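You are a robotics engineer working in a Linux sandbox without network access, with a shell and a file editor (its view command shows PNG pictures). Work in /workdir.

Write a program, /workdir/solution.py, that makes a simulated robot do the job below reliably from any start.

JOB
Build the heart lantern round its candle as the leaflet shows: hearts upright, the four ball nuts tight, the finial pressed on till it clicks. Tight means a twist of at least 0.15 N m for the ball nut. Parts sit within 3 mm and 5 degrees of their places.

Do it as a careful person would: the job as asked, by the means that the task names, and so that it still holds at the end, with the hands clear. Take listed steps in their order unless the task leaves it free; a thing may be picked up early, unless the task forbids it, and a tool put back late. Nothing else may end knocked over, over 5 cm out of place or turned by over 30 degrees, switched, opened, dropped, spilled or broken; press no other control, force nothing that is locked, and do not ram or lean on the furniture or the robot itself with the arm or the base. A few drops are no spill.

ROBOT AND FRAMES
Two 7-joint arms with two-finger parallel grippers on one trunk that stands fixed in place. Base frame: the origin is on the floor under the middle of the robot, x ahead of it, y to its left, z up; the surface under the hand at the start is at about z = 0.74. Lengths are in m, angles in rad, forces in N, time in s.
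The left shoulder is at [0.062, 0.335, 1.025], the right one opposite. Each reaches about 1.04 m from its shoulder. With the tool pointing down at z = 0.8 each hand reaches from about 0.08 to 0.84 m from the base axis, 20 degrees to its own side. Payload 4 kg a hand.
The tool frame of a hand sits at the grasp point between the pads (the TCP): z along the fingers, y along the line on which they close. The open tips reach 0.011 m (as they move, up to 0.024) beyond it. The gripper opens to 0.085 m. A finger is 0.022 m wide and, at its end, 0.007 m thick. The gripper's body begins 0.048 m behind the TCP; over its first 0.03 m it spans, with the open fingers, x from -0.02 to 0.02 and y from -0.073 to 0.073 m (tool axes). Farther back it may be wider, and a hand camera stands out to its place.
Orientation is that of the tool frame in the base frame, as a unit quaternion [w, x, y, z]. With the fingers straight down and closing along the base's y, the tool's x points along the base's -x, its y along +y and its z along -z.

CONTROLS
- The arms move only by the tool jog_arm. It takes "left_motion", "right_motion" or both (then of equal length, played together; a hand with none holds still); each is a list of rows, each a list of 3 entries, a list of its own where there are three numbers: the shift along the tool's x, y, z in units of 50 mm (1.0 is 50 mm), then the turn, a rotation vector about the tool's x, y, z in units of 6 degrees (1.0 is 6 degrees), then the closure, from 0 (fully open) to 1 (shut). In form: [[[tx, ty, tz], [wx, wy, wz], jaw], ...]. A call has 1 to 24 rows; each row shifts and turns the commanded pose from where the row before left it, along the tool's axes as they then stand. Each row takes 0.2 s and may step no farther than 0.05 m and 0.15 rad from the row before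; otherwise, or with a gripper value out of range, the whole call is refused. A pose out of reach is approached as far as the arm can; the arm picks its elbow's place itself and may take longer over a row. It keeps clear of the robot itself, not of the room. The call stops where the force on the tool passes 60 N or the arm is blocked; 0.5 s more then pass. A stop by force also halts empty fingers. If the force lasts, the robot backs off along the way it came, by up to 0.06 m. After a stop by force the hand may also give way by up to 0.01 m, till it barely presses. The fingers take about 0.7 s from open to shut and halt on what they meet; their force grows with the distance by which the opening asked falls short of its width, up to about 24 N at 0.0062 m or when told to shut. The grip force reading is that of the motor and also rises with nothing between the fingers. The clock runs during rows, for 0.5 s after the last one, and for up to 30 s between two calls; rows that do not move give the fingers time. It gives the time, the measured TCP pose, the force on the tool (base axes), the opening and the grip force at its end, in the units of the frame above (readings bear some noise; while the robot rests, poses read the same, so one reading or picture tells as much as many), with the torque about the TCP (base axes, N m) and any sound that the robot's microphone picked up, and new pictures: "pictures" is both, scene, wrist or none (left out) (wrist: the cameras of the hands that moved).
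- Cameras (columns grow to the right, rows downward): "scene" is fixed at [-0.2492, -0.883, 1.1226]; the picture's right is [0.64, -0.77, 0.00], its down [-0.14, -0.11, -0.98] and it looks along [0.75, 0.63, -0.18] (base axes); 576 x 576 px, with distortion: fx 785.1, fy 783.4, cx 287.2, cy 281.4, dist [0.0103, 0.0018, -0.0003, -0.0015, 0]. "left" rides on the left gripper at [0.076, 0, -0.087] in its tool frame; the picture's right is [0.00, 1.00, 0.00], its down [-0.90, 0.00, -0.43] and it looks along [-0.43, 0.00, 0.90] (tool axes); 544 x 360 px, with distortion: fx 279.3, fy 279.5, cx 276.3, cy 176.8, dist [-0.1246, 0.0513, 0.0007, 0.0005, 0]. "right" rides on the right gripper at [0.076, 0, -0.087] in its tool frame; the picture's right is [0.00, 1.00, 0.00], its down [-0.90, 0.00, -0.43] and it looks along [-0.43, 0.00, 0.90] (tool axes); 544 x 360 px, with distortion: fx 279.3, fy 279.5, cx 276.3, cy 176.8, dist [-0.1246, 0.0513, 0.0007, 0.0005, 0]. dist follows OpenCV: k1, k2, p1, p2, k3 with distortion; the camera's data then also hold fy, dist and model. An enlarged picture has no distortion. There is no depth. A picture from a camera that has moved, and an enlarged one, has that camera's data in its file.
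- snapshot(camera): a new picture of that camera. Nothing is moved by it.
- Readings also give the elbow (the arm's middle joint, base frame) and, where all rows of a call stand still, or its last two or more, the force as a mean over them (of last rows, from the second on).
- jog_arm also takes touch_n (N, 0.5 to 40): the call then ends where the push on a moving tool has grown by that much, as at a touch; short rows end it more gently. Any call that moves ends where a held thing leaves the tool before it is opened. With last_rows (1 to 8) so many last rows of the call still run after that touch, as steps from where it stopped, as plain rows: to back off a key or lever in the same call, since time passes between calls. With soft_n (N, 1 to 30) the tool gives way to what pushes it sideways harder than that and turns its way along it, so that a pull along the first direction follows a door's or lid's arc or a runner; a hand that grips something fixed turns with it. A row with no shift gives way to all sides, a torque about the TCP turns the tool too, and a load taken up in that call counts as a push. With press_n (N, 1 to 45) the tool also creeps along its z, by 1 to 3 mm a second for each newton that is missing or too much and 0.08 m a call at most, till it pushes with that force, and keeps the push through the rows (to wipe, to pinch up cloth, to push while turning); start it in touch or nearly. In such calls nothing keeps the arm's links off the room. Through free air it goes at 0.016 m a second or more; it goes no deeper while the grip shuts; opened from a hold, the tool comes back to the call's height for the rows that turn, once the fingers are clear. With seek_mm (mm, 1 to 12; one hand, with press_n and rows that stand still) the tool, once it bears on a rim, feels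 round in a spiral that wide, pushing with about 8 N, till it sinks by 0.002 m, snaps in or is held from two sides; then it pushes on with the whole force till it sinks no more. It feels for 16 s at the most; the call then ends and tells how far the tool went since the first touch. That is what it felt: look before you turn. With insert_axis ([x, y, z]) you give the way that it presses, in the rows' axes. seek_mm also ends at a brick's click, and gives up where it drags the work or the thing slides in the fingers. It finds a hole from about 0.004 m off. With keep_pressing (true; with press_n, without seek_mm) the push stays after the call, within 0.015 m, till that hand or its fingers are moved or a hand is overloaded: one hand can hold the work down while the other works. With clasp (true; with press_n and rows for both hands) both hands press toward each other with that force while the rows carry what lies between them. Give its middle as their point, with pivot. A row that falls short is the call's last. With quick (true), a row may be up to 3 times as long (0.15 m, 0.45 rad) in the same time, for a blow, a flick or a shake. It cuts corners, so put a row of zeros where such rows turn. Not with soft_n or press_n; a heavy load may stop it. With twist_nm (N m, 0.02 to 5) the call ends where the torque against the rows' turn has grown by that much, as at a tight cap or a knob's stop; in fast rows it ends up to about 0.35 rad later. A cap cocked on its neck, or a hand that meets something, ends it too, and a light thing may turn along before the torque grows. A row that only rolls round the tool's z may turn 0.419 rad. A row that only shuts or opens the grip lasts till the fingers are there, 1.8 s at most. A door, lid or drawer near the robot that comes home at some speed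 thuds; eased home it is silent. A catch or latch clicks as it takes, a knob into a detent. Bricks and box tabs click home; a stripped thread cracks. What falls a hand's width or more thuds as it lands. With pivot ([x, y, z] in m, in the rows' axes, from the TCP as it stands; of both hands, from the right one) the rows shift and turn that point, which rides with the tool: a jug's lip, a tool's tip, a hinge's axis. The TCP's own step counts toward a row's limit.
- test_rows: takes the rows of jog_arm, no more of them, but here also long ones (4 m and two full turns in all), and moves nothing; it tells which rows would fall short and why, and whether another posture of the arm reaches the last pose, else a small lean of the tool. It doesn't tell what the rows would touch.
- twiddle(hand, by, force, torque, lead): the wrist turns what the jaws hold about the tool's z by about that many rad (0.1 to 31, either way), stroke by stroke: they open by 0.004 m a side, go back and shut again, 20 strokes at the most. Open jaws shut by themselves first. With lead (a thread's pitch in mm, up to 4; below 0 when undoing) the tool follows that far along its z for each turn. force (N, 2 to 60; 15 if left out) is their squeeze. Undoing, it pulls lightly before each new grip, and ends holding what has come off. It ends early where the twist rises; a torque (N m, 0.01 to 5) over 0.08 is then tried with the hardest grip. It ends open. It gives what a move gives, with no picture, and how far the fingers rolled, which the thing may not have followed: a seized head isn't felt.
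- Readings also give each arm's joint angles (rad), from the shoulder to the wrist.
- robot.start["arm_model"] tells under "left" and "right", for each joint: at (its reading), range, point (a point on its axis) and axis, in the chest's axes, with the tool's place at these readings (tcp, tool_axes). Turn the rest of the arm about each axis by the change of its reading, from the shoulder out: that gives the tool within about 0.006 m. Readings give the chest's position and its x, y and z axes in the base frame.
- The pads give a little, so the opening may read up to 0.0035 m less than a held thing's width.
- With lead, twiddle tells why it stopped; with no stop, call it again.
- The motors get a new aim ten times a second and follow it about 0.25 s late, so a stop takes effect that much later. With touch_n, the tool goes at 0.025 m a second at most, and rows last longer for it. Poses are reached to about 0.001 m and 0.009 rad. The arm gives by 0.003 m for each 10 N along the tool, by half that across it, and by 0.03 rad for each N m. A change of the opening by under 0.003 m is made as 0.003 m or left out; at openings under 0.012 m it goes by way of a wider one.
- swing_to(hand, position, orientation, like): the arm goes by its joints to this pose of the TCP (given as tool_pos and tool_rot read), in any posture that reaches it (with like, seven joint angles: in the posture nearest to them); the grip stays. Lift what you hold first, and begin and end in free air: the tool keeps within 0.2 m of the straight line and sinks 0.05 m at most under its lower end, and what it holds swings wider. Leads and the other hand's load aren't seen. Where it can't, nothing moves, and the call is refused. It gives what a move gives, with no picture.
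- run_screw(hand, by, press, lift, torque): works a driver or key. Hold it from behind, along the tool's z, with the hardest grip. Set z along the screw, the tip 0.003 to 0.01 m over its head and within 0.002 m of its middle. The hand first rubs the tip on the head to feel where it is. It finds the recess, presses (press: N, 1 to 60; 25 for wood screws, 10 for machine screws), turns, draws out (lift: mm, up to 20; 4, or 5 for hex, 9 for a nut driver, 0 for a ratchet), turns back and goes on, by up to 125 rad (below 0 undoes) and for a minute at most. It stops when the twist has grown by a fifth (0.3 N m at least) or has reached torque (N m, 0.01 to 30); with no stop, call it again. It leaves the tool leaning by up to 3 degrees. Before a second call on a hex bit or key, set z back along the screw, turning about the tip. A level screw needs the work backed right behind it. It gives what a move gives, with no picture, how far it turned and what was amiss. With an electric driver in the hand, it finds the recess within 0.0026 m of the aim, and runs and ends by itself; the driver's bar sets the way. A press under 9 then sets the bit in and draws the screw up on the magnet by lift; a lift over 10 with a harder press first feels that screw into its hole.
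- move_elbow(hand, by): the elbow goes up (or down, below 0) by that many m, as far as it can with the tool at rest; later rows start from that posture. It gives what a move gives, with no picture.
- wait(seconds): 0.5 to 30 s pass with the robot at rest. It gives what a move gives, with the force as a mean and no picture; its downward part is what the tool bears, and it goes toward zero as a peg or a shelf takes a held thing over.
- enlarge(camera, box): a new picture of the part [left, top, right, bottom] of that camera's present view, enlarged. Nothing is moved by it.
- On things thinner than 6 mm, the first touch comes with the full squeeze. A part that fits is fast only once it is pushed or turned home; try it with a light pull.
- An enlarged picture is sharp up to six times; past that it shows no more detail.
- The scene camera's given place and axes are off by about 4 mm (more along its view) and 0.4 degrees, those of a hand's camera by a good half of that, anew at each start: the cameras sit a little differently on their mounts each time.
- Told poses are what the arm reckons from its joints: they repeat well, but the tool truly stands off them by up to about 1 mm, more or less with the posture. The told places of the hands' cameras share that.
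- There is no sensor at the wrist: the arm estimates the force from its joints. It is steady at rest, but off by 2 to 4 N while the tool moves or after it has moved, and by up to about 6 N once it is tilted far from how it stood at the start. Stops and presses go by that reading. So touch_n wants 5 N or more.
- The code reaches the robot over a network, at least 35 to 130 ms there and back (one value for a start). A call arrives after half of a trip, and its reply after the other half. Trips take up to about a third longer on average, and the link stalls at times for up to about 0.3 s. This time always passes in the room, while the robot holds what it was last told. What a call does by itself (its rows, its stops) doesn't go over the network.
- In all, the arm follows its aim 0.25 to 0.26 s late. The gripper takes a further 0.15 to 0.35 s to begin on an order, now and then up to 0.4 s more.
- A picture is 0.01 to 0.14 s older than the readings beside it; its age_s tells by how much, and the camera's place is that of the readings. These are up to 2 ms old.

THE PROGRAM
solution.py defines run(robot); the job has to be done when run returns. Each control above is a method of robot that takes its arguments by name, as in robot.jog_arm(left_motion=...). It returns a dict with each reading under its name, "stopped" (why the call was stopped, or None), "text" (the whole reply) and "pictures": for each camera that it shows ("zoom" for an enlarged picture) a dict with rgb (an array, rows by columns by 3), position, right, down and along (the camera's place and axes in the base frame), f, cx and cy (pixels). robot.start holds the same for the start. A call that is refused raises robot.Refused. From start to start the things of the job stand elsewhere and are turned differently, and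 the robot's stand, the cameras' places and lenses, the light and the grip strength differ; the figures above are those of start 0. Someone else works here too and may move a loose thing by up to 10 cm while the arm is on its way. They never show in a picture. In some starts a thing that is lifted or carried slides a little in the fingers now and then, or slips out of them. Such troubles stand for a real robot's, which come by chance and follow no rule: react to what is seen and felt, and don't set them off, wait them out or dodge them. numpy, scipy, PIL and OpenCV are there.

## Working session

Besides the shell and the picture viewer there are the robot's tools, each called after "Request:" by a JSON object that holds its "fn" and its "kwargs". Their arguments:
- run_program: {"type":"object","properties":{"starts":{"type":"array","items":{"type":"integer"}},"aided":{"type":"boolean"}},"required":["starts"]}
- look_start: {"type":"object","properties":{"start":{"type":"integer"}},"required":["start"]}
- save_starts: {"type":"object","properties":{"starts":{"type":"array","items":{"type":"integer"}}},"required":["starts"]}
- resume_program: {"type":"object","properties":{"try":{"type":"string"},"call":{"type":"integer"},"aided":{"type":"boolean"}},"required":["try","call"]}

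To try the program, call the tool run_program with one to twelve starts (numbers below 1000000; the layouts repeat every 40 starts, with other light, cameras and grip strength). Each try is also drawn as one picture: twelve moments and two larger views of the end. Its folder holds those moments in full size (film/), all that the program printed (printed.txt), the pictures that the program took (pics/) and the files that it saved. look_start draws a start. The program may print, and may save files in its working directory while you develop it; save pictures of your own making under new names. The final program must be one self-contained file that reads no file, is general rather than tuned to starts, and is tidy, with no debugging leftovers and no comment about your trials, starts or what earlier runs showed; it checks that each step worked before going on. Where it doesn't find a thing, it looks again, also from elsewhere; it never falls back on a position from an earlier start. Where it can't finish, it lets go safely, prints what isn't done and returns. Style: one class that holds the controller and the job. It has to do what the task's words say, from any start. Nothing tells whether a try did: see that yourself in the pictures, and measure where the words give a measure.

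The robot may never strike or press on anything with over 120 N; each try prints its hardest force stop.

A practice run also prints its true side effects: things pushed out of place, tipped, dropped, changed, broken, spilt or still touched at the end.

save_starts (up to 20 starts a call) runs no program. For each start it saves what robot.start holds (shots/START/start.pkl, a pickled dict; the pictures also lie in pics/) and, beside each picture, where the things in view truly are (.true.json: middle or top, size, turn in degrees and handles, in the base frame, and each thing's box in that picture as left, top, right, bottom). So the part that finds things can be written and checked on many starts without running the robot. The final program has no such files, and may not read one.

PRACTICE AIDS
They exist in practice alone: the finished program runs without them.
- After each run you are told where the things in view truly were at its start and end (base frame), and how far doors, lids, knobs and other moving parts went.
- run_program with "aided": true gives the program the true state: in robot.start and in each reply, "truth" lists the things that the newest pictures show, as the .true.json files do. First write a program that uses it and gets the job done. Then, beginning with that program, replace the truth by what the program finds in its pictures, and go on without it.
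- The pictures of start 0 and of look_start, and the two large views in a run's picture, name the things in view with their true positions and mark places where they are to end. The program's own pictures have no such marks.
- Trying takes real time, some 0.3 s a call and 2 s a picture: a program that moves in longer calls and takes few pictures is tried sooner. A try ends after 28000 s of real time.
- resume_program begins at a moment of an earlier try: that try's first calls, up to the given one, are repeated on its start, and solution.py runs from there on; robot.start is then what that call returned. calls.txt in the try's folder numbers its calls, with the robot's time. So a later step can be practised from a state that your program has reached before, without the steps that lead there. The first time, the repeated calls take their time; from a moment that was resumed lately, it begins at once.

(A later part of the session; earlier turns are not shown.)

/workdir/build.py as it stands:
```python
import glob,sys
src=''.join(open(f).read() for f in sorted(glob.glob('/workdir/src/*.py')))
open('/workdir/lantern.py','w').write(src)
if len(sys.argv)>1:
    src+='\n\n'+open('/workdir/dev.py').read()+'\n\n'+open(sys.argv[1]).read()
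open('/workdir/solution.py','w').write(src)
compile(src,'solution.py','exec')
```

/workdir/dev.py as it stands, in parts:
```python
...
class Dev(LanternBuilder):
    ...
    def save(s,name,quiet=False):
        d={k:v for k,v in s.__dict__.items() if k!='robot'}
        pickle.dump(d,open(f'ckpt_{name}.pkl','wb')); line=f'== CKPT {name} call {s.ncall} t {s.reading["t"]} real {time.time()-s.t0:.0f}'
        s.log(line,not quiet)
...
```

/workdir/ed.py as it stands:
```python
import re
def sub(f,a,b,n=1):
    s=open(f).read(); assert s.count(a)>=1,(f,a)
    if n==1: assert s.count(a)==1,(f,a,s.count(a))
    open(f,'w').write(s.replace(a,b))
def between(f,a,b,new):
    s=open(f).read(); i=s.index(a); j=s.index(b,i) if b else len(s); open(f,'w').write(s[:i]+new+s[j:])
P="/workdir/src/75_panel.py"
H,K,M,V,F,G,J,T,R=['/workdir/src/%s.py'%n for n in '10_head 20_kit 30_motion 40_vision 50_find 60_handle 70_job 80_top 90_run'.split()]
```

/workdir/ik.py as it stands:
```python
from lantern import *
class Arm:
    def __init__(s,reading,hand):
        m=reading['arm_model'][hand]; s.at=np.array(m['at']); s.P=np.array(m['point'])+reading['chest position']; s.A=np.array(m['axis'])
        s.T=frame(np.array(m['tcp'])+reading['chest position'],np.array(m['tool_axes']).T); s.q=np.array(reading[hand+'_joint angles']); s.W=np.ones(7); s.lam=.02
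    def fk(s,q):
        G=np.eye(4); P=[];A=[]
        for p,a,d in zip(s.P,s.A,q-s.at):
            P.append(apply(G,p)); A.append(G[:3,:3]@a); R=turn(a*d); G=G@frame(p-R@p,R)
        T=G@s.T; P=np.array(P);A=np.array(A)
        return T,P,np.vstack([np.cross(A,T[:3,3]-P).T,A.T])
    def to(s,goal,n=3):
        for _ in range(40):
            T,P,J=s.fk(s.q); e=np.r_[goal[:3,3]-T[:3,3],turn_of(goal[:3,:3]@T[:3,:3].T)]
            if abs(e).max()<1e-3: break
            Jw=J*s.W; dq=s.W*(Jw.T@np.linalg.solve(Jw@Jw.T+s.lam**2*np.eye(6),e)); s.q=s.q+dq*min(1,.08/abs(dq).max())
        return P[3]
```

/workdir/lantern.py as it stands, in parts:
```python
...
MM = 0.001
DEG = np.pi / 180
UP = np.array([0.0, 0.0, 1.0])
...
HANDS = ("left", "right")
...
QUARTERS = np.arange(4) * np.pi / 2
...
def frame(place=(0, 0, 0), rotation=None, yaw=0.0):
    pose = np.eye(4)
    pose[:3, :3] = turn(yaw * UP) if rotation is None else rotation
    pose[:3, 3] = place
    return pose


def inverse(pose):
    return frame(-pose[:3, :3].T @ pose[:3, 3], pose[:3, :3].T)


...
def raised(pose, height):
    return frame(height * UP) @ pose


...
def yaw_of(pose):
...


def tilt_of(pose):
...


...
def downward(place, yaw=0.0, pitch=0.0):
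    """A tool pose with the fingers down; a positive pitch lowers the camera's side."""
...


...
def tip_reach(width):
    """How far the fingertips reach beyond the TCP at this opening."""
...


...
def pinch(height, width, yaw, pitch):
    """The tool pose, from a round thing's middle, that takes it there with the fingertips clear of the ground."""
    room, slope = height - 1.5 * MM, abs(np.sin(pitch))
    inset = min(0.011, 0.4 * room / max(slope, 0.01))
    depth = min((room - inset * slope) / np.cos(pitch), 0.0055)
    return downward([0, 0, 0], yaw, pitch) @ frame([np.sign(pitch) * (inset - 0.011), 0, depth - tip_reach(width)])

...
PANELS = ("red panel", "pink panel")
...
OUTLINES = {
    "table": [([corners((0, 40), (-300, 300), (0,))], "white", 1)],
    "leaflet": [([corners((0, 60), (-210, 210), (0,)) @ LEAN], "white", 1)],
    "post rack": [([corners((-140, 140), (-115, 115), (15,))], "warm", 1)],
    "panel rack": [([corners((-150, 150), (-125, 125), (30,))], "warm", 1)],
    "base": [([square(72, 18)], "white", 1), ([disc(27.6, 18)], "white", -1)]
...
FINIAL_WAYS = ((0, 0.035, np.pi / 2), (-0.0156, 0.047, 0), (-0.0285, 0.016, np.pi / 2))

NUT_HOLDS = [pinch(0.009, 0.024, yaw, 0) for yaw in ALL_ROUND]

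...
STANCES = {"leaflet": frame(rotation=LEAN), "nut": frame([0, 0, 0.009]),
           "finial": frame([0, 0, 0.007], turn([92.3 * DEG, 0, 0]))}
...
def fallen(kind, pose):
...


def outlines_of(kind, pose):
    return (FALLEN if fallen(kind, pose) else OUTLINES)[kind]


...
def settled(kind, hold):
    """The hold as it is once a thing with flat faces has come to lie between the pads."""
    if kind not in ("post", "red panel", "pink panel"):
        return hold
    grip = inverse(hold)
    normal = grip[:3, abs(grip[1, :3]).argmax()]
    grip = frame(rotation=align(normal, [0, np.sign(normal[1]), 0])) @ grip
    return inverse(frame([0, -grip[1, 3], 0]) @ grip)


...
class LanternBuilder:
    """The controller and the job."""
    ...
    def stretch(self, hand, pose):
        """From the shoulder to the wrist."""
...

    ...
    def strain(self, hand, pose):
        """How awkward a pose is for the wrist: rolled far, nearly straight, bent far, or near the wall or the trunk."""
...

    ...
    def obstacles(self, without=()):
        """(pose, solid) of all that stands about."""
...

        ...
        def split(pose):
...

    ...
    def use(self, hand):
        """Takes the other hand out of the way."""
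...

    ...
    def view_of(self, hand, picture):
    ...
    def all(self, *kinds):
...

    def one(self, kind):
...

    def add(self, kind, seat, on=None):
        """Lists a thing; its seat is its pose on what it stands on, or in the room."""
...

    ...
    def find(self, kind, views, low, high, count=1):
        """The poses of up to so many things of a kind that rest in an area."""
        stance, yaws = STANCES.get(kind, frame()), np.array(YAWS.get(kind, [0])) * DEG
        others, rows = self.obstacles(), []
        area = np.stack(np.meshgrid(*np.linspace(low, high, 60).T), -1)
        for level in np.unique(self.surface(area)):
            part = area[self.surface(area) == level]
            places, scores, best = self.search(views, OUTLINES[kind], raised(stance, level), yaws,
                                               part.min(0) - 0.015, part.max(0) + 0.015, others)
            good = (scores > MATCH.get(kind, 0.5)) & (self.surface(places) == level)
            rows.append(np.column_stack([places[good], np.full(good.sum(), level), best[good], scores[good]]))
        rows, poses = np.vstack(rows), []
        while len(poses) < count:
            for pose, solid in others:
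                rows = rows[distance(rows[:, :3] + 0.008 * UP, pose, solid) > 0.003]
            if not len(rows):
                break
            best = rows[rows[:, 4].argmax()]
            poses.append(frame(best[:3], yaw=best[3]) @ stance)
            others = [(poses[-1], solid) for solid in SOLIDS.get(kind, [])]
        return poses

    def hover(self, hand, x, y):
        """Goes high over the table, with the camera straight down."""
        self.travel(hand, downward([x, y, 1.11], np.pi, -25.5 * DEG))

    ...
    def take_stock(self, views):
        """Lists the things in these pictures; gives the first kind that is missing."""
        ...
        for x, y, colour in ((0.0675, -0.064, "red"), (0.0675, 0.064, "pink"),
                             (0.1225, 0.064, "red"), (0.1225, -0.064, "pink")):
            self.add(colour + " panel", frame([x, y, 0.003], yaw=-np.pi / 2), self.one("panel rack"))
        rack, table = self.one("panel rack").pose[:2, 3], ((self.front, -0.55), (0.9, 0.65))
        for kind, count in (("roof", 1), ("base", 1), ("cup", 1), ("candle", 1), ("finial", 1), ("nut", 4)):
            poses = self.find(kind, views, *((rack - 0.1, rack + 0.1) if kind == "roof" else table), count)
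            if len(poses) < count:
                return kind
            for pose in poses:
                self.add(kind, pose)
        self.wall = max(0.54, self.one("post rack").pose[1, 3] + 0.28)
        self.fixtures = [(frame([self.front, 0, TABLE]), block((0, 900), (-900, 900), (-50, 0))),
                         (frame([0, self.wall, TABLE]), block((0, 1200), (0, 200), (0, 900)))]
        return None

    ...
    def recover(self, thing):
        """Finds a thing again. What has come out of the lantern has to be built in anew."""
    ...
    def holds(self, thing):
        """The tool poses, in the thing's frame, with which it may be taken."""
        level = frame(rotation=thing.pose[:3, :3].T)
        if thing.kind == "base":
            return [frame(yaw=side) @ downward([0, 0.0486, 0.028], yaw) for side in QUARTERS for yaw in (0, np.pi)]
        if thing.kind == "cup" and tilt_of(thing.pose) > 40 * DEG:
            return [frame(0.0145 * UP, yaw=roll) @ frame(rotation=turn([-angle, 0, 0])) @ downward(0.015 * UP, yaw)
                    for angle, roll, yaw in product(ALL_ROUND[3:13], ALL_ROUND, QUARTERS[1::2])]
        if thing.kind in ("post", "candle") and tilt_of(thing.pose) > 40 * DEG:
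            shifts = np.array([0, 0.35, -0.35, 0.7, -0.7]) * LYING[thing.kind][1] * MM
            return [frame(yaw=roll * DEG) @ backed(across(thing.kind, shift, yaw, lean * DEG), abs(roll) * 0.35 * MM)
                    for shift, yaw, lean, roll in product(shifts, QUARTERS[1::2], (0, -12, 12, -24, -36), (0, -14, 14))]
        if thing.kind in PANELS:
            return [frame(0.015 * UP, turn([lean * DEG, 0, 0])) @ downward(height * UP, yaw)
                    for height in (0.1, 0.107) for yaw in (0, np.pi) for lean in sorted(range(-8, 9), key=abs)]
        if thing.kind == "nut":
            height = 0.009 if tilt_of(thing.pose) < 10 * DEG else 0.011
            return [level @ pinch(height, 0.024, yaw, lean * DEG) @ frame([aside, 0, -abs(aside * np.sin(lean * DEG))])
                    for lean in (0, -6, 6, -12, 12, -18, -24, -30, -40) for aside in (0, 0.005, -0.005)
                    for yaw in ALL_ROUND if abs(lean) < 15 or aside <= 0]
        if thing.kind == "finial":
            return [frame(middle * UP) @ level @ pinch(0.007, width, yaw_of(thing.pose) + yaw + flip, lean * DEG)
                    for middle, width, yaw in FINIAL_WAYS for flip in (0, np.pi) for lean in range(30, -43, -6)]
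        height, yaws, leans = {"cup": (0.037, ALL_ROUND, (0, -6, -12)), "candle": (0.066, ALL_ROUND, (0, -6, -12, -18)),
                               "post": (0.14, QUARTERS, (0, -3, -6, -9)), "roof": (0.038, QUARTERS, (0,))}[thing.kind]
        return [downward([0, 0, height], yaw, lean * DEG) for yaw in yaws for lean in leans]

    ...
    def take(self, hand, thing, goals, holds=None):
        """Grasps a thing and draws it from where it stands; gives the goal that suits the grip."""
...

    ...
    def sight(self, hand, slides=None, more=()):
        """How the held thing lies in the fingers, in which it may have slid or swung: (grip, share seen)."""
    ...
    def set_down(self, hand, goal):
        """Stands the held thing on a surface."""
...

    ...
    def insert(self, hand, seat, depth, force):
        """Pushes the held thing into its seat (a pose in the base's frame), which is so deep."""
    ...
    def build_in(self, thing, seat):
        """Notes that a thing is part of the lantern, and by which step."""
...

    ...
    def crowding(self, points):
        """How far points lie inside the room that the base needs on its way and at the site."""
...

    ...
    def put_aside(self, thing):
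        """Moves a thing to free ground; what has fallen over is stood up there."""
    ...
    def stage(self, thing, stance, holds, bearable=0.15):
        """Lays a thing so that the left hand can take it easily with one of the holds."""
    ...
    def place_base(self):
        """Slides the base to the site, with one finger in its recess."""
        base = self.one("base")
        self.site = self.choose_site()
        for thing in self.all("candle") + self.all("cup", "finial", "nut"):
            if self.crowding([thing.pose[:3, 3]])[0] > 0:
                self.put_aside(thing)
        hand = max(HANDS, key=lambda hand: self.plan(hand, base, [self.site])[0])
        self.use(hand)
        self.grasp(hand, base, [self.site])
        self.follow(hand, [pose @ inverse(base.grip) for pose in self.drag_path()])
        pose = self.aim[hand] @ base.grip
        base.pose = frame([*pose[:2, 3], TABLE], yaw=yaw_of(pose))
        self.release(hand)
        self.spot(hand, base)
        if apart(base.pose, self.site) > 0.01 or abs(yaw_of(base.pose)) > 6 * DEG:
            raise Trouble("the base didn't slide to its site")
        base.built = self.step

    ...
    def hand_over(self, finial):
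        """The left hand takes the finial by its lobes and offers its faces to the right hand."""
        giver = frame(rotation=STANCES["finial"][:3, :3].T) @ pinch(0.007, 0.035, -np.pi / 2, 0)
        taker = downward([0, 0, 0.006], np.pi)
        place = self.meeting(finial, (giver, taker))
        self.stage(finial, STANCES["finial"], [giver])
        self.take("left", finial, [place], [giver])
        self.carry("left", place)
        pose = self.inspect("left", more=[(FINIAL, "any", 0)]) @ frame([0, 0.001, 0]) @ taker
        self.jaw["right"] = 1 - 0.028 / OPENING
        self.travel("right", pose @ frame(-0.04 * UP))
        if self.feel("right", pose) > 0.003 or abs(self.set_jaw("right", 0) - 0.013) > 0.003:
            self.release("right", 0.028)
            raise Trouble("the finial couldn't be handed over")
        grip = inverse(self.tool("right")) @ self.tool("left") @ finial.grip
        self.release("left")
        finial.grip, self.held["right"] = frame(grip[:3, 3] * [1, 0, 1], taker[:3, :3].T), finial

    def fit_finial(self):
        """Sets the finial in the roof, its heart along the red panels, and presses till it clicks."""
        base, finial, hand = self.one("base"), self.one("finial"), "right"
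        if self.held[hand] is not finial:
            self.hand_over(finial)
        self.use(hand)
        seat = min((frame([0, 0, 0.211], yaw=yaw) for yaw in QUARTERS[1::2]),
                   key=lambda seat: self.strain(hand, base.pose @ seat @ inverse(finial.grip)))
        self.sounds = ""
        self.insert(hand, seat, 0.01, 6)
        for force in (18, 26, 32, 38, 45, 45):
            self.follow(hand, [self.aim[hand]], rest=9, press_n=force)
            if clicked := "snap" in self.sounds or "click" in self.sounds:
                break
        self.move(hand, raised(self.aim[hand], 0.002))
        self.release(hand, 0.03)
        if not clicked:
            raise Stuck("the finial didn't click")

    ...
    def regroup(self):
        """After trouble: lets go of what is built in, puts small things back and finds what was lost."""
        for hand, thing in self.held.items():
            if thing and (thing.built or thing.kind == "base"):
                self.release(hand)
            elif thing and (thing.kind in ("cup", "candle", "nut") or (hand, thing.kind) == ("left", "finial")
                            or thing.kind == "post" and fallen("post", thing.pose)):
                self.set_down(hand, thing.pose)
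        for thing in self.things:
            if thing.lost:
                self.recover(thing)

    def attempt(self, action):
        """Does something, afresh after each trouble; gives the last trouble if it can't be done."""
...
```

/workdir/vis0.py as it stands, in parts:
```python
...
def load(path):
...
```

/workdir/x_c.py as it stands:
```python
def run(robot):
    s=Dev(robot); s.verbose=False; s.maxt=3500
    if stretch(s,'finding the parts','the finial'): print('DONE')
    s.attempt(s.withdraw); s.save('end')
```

```bash
cd /workdir && cat runs/054_start36/printed.txt | cut -c1-400 | head; grep -n "patience" runs/054_start36/solution.py; for k in 32 33 34 35 36 37 38 39 64 65 68 69; do tail -1 runs/054_start$k/calls.txt; done; grep -c twiddle runs/054_start36/calls.txt; grep twiddle runs/054_start36/calls.txt | tail -6; cat mock2.py | head -70
```

```text
Stopped because the finial isn't where it was. Not done: the finial.
2050:        patience, trouble = 6, None
2051:        while patience > 0:
2059:                patience, trouble = patience - (0.25 if isinstance(error, Slip) else 1), error
766 2001.4 s jog_arm
595 1756.9 s jog_arm
550 1689.1 s jog_arm
348 530.0 s jog_arm
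762 1999.7 s jog_arm
686 1971.3 s jog_arm
1105 2765.1 s jog_arm
616 1754.6 s jog_arm
608 1805.9 s jog_arm
613 1801.8 s jog_arm
620 1816.7 s jog_arm
591 1754.7 s jog_arm
20
610 1687.6 s twiddle
612 1725.8 s twiddle
628 1760.7 s twiddle
647 1798.3 s twiddle
666 1841.7 s twiddle
685 1880.2 s twiddle
"""whole job with the arm's least-motion IK; reports how near the left elbow comes to the wall"""
import glob,os,io,contextlib
from mock import *
from ik import Arm
class Mock2(Mock):
    def __init__(s,name):
        s.arm=None; Mock.__init__(s,name); r=ck.load(name).reading; s.arm={h:Arm(r,h) for h in HANDS}; s.low=[]; s.swings=[]; s.inward=[]; s.calls=0
        for h in HANDS: s.sync(h)
    def sync(s,h):
        Mock.sync(s,h)
        if s.arm: a=s.arm[h]; s.reading[h+'_joint angles']=a.q.copy(); s.reading[h+'_elbow']=a.fk(a.q)[1][3]
    def call(s,control,**a):
        s.calls+=1
        if control=='swing_to':
            arm=s.arm['left']; q0=arm.q.copy(); arm.q=np.array(a['like']); arm.to(s.P['left']); T=arm.fk((q0+arm.q)/2)[0]; s.swings.append(gap(T,s.P['left']))
            s.sync('left'); return {'stopped':None}
        if control=='move_elbow':
            arm=s.arm[a['hand']]; went=0
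            while went<.45:
                T,P,J=arm.fk(arm.q); n=np.linalg.svd(J)[2][-1]; n=n/abs(n).max()*.05; q=arm.q.copy()
                dz=arm.fk(q+n)[1][3][2]-P[3][2]
                if abs(dz)<.002: break
                arm.q=q+n*np.sign(dz); arm.to(s.P[a['hand']]); went+=.05
            s.sync(a['hand']); return {'stopped':None}
        for h in HANDS:
            P=s.P[h]
            for t,w,j in a.get(h+'_motion',[]):
                P=P@frame(np.array(t)*.05,turn(np.array(w)*6*DEG)); e=s.arm[h].to(P)
                if h=='left': s.inward.append((e[2],s.arm[h].q[2],abs(s.arm[h].q[6]),-abs(s.arm[h].q[5]),abs(s.arm[h].q[5])))
                if h=='left': s.low.append((s.wall-e[1],s.step,brief(P),s.arm[h].q.round(1),[f.name for f in traceback.extract_stack()][-7:-2] if s.wall-e[1]<.11 else ''))
        return Mock.call(s,control,**a)
    def recover(s,t): t.lost=False
    def find_grooves(s,hand,side,seat):
        goal=s.one('base').pose@seat; s.carry(hand,goal@frame([0,0,.182])); return goal
def latest(k,name):
    for d in sorted(glob.glob('runs/03[4-8]_start*'),reverse=True):
        if int(d.split('start')[1])%40==k and os.path.exists(f'{d}/ckpt_{name}.pkl'): return d[5:]+'/'+name
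if __name__=='__main__':
    first=sys.argv[1]
    for k in map(int,sys.argv[2:]):
        np.random.seed(k); name=latest(k,first)
        if not name: continue
        s=Mock2(name); s.tilts=[120,130,160,115]; out='ok'; s.done=list(ck.load(name).done)
        with contextlib.redirect_stdout(io.StringIO()):
            try:
                while s.steps(): s.advance()
            except Trouble as e: out=f'{s.step}: {e}'
        low={}
        for m in s.low: low[m[1]]=min(low.get(m[1],m),m,key=lambda m:m[0])
        print(k,'wall %.3f'%s.wall,out,'calls',s.calls,'least %.3f'%min(m[0] for m in s.low),'swings',len(s.swings),np.max(s.swings+[(0,0)],0),'low z %.2f'%np.min(s.inward,0)[0],np.max(s.inward,0)[1:],flush=True)
        for m in low.values():
            if m[0]<.09: print('     %.3f'%m[0],*m[1:],flush=True)
```

```bash
cd /workdir && python3 - <<'E'
from ed import *
sub(H,'''    room, slope = height - 1.5 * MM, abs(np.sin(pitch))
    inset = min(0.011, 0.4 * room / max(slope, 0.01))
    depth = min((room - inset * slope) / np.cos(pitch), 0.0055)
''','''    room, slope = height - 1.5 * MM, abs(np.sin(pitch))
    depth = min(room / (slope + np.cos(pitch)), 0.0055)
    inset = min((room - depth * np.cos(pitch)) / max(slope, 0.01), 0.011)
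''')
sub(G,"pinch(0.007, width,","pinch(0.008, width,")
sub(T,"pinch(0.007, 0.035,","pinch(0.008, 0.035,")
sub(K,'''def outlines_of(kind, pose):''','''def pegged(kind, pose):
    """Whether this is the finial standing in a hole."""
    return kind == "finial" and tilt_of(pose) < 20 * DEG


def outlines_of(kind, pose):''')
sub(K,'''    if kind not in ("post", "red panel", "pink panel"):
        return hold''','''    if kind not in ("post", *PANELS) and not (kind == "finial" and abs(hold[1, 1]) > 0.9):
        return hold''')
sub(K,'''NUT_HOLDS = [''','''FACE_HOLDS = [downward(0.006 * UP, yaw) for yaw in (np.pi, 0)]
NUT_HOLDS = [''')
sub(G,'''        if thing.kind == "finial":
            return [frame(middle''','''        if pegged(thing.kind, thing.pose):
            return FACE_HOLDS
        if thing.kind == "finial":
            return [frame(middle''')
sub(F,'''        rows, poses = np.vstack(rows), []
''','''        rows, poses = np.vstack(rows), self.find_pegged(views) if kind == "finial" else []
''')
sub(F,'''    def hover(self, hand, x, y):''','''    def find_pegged(self, views):
        """The pose, if any, at which the finial stands in its hole in the post rack."""
        hole = self.one("post rack").pose @ frame([0.005, -0.085, 0.045])
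        pose, share = max((self.fit(views, OUTLINES["finial"], hole @ frame(yaw=yaw), (5, 5, 0, 0, 0, 20), None, 0.007,
                                    self.obstacles()) for yaw in QUARTERS / 2), key=lambda fit: fit[1])
        return [pose] if share > 0.6 else []

    def hover(self, hand, x, y):''')
sub(J,'''            if self.crowding([thing.pose[:3, 3]])[0] > 0:''','''            if self.crowding([thing.pose[:3, 3]])[0] > 0 and not pegged(thing.kind, thing.pose):''')
sub(T,'''        taker = downward([0, 0, 0.006], np.pi)
''','''        taker = FACE_HOLDS[0]
''')
sub(T,'''        base, finial, hand = self.one("base"), self.one("finial"), "right"
        if self.held[hand] is not finial:
            self.hand_over(finial)
        self.use(hand)
        seat = min((frame([0, 0, 0.211], yaw=yaw) for yaw in QUARTERS[1::2]),
                   key=lambda seat: self.strain(hand, base.pose @ seat @ inverse(finial.grip)))
''','''        base, finial = self.one("base"), self.one("finial")
        seats = [frame([0, 0, 0.211], yaw=yaw) for yaw in QUARTERS[1::2]]
        hand = "left" if pegged("finial", finial.pose) else "right"
        if hand == "left" and self.held[hand] is not finial:
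            self.take(hand, finial, [base.pose @ seat for seat in seats])
        elif self.held[hand] is not finial:
            self.hand_over(finial)
        self.use(hand)
        seat = min(seats, key=lambda seat: self.strain(hand, base.pose @ seat @ inverse(finial.grip)))
''')
sub(R,'''            elif thing and (thing.kind in ("cup", "candle", "nut") or (hand, thing.kind) == ("left", "finial")
                            or thing.kind == "post" and fallen("post", thing.pose)):''','''            elif thing and (thing.kind in ("cup", "candle", "nut")
                            or thing.kind in ("post", "finial") and tilt_of(thing.grip) < 150 * DEG):''')
E
python3 build.py x_c.py
cat > t61.py <<'E'
"""replays the survey of final runs"""
import sys,json,glob,ck,time
from lantern import *
def brief(T): return f"({T[0,3]*1e3:.1f},{T[1,3]*1e3:.1f},{T[2,3]*1e3:.1f}) y{np.degrees(yaw_of(T)):.0f} t{np.degrees(tilt_of(T)):.0f}"
class Replay(LanternBuilder):
    def __init__(s):
        s.__dict__.update(ck.load('044_start25/the_base').__dict__); s.held={h:None for h in HANDS}; s.mount={h:np.eye(4) for h in HANDS}
        for h in HANDS: s.reading[h+'_grip_width']=.0853
    def fit(s,*a,**k):
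        o=LanternBuilder.fit(s,*a,**k); s.sh.append(round(o[1],2)); return o
for k in sys.argv[1:]:
    s=Replay(); fs=[f for f in sorted(glob.glob(f'runs/054_start{k}/pics/*.png')) if 'zoom' not in f and '000_' not in f]
    for n in ((5,10,15) if k=='35' else (5,)):
        views=[]; s.sh=[]
        for f in fs[:n]:
            d=json.load(open(f[:-3]+'json')); d['rgb']=cv2.imread(f)[:,:,::-1]; views.append(s.view_of(f.split('_')[-1][:-4],d))
        t0=time.time(); m=s.take_stock(views); print(k,n,m,s.sh,[brief(t.pose) for t in s.all('finial')],'%.1fs'%(time.time()-t0))
        if k=='35': print(brief(inverse(s.one('post rack').pose)@s.one('finial').pose),[brief(t.pose) for t in s.all('nut')])
E
python3 t61.py 35 36 32 33 34 37 38 39 64 65 68 69
```

```text
35 5 finial [np.float64(0.39), np.float64(0.52), np.float64(0.52), np.float64(0.52)] [] 4.2sTraceback (most recent call last):
  File "/workdir/t61.py", line 18, in <module>
    if k=='35': print(brief(inverse(s.one('post rack').pose)@s.one('finial').pose),[brief(t.pose) for t in s.all('nut')])
                                                             ~~~~~^^^^^^^^^^
  File "/workdir/lantern.py", line 956, in one
    return self.all(kind)[0]
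           ~~~~~~~~~~~~~~^^^
IndexError: list index out of range
```

```bash
cd /workdir && python3 - <<'E'
from ed import *
sub(F,"(5, 5, 0, 0, 0, 20), None, 0.007","(5, 5, 4, 0, 0, 20), None, 0.007")
sub(F,"return [pose] if share > 0.6 else []","return [pose] if share > 0.45 else []")
E
python3 build.py x_c.py; sed -i 's/s.sh.append(round(o\[1\],2))/s.sh.append(float(round(o[1],2)))/' t61.py; python3 t61.py 35 36 32 33 34 37 38 39 64 65 68 69
```

```text
35 5 None [0.2, 0.49, 0.47, 0.57] ['(541.6,259.1,780.6) y78 t0'] 4.7s
(0.4,-84.3,40.6) y84 t0 ['(426.0,213.0,749.0) y0 t0', '(364.0,231.0,749.0) y0 t0', '(362.0,459.0,749.0) y0 t0', '(496.0,449.9,764.0) y0 t0']
35 10 None [0.14, 0.54, 0.56, 0.53] ['(541.7,258.7,781.7) y77 t0'] 8.4s
(0.6,-84.7,41.7) y83 t0 ['(496.0,449.9,764.0) y0 t0', '(362.0,459.0,749.0) y0 t0', '(362.0,233.0,749.0) y0 t0', '(426.0,215.0,749.0) y0 t0']
35 15 None [0.14, 0.52, 0.52, 0.52] ['(541.8,258.9,782.0) y76 t0'] 11.8s
(0.7,-84.5,42.0) y82 t0 ['(496.0,449.9,764.0) y0 t0', '(362.0,459.0,749.0) y0 t0', '(362.0,233.0,749.0) y0 t0', '(426.0,213.0,749.0) y0 t0']
36 5 None [0.0, 0.0, 0.0, 0.0] ['(700.0,71.0,747.0) y-90 t92'] 3.9s
32 5 None [0.0, 0.0, 0.0, 0.0] ['(670.0,151.0,747.0) y-90 t92'] 3.9s
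33 5 None [0.0, 0.0, 0.0, 0.0] ['(558.0,183.0,747.0) y80 t92'] 3.9s
34 5 None [0.0, 0.0, 0.0, 0.0] ['(710.0,137.0,747.0) y60 t92'] 3.9s
37 5 None [0.0, 0.0, 0.0, 0.0] ['(390.0,81.0,747.0) y-50 t92'] 3.8s
38 5 None [0.0, 0.0, 0.0, 0.0] ['(442.0,97.0,747.0) y-100 t92'] 3.9s
39 5 None [0.0, 0.0, 0.0, 0.0] ['(448.0,41.0,747.0) y-120 t92'] 4.0s
64 5 None [0.0, 0.0, 0.0, 0.0] ['(478.0,27.0,747.0) y-80 t92'] 4.0s
65 5 None [0.0, 0.0, 0.0, 0.0] ['(434.0,-191.0,747.0) y20 t92'] 4.0s
68 5 None [0.0, 0.0, 0.0, 0.0] ['(510.0,73.0,747.0) y180 t92'] 3.9s
69 5 None [0.0, 0.0, 0.0, 0.0] ['(396.0,33.0,747.0) y-80 t92'] 4.0s
```

```bash
cd /workdir && python3 - <<'E'
from ed import *
sub(F,'''np.vstack(rows), self.find_pegged(views) if kind == "finial" else []''','''np.vstack(rows), []''')
sub(F,'''SOLIDS.get(kind, [])]
        return poses
''','''SOLIDS.get(kind, [])]
        return poses + self.find_pegged(views) if kind == "finial" else poses
''')
sub(F,'''"""The poses of up to so many things of a kind that rest in an area."""''','''"""Poses at which things of a kind rest in an area, the likeliest first; it looks for so many."""''')
sub(F,'''            for pose in poses:
                self.add(kind, pose)''','''            for pose in poses[:count]:
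                self.add(kind, pose)''')
sub(F,"return [pose] if share > 0.45 else []","return [pose] if share > 0.35 else []")
E
cat > x_f.py <<'E'
def run(robot):
    s=Dev(robot); s.verbose=False; s.maxt=1500
    if not stretch(s,'finding the parts','finding the parts'): return
    t=s.one('finial'); print('FINIAL',brief(t.pose))
    if pegged('finial',t.pose):
        s.recover(t); print('IN RACK',brief(inverse(s.one('post rack').pose)@t.pose))
        if not stretch(s,'the base','the base'): return
        roof=s.one('roof'); base=s.one('base')
        # practise on the roof alone: it is laid on the base
        def go():
            s.use('right'); goal=s.take('right',roof,[base.pose@frame([0,0,.018])]); s.set_down('right',goal)
        print(s.attempt(go)); s.step='the roof'; base.pose=raised(base.pose,-.13); s.build_in(roof,frame([0,0,.148]))
        s.verbose=True; print(stretch(s,'the finial','the finial')); s.verbose=False
    else:
        def go(way,lean,flip):
            middle,width,yaw=FINIAL_WAYS[way]
            def hold(pose): return frame(middle*UP)@frame(rotation=pose[:3,:3].T)@pinch(.008,width,yaw_of(pose)+yaw+flip,lean*DEG)
            holds=[hold(STANCES['finial'])]
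            s.stage(t,STANCES['finial'],holds,.6); n=s.ncall; a=t.pose
            s.take('left',t,[t.pose],holds); g=t.grip; w=s.width('left'); g2,q=s.sight('left')
            print('TOOK',way,lean,round(flip),'calls',s.ncall-n,'w',w,'slid',np.round((g2-g)[:3,3]*1e3,1),'q%.2f'%q); s.set_down('left',t.pose)
        print('ASIDE',s.attempt(lambda:s.put_aside(t)),s.ncall)
        for a in ((0,-18,np.pi),(0,-24,np.pi),(0,-12,np.pi),(0,-36,np.pi),(2,-18,np.pi),(0,-18,0),(0,-30,0),(1,-18,0)):
            if time.time()-s.t0<1100: s.attempt(lambda:go(*a))
    s.attempt(s.withdraw); s.save('end')
E
python3 build.py x_f.py; python3 t61.py 35 36; python3 - <<'E'
import sys; sys.path.insert(0,'/workdir')
from lantern import *
for h in (.008,.009,.02):
  for l in (0,-6,-12,-18,-24,-30,-42,25):
    p=inverse(pinch(h,.035,0,l*DEG))[:3,3]; print(h,l,'inset %.1f depth %.1f'%((.011-abs(p[0]))*1e3,(tip_reach(.035)-p[2])*1e3),end=' | ')
  print()
E
```

```text
35 5 None [0.2, 0.49, 0.47, 0.57] ['(541.6,259.1,780.6) y78 t0'] 4.7s
(0.4,-84.3,40.6) y84 t0 ['(426.0,213.0,749.0) y0 t0', '(364.0,231.0,749.0) y0 t0', '(362.0,459.0,749.0) y0 t0', '(496.0,449.9,764.0) y0 t0']
35 10 None [0.14, 0.54, 0.56, 0.53] ['(541.7,258.7,781.7) y77 t0'] 8.2s
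(0.6,-84.7,41.7) y83 t0 ['(496.0,449.9,764.0) y0 t0', '(362.0,459.0,749.0) y0 t0', '(362.0,233.0,749.0) y0 t0', '(426.0,215.0,749.0) y0 t0']
35 15 None [0.14, 0.52, 0.52, 0.52] ['(541.8,258.9,782.0) y76 t0'] 11.6s
(0.7,-84.5,42.0) y82 t0 ['(496.0,449.9,764.0) y0 t0', '(362.0,459.0,749.0) y0 t0', '(362.0,233.0,749.0) y0 t0', '(426.0,213.0,749.0) y0 t0']
36 5 None [0.0, 0.0, 0.0, 0.0] ['(700.0,71.0,747.0) y-90 t92'] 4.0s
0.008 0 inset 11.0 depth 5.5 | 0.008 -6 inset 9.9 depth 5.5 | 0.008 -12 inset 5.5 depth 5.5 | 0.008 -18 inset 5.2 depth 5.2 | 0.008 -24 inset 4.9 depth 4.9 | 0.008 -30 inset 4.8 depth 4.8 | 0.008 -42 inset 4.6 depth 4.6 | 0.008 25 inset 4.9 depth 4.9 | 
0.009 0 inset 11.0 depth 5.5 | 0.009 -6 inset 11.0 depth 5.5 | 0.009 -12 inset 10.2 depth 5.5 | 0.009 -18 inset 7.3 depth 5.5 | 0.009 -24 inset 6.1 depth 5.5 | 0.009 -30 inset 5.5 depth 5.5 | 0.009 -42 inset 5.3 depth 5.3 | 0.009 25 inset 6.0 depth 5.5 | 
0.02 0 inset 11.0 depth 5.5 | 0.02 -6 inset 11.0 depth 5.5 | 0.02 -12 inset 11.0 depth 5.5 | 0.02 -18 inset 11.0 depth 5.5 | 0.02 -24 inset 11.0 depth 5.5 | 0.02 -30 inset 11.0 depth 5.5 | 0.02 -42 inset 11.0 depth 5.5 | 0.02 25 inset 11.0 depth 5.5 | 
```

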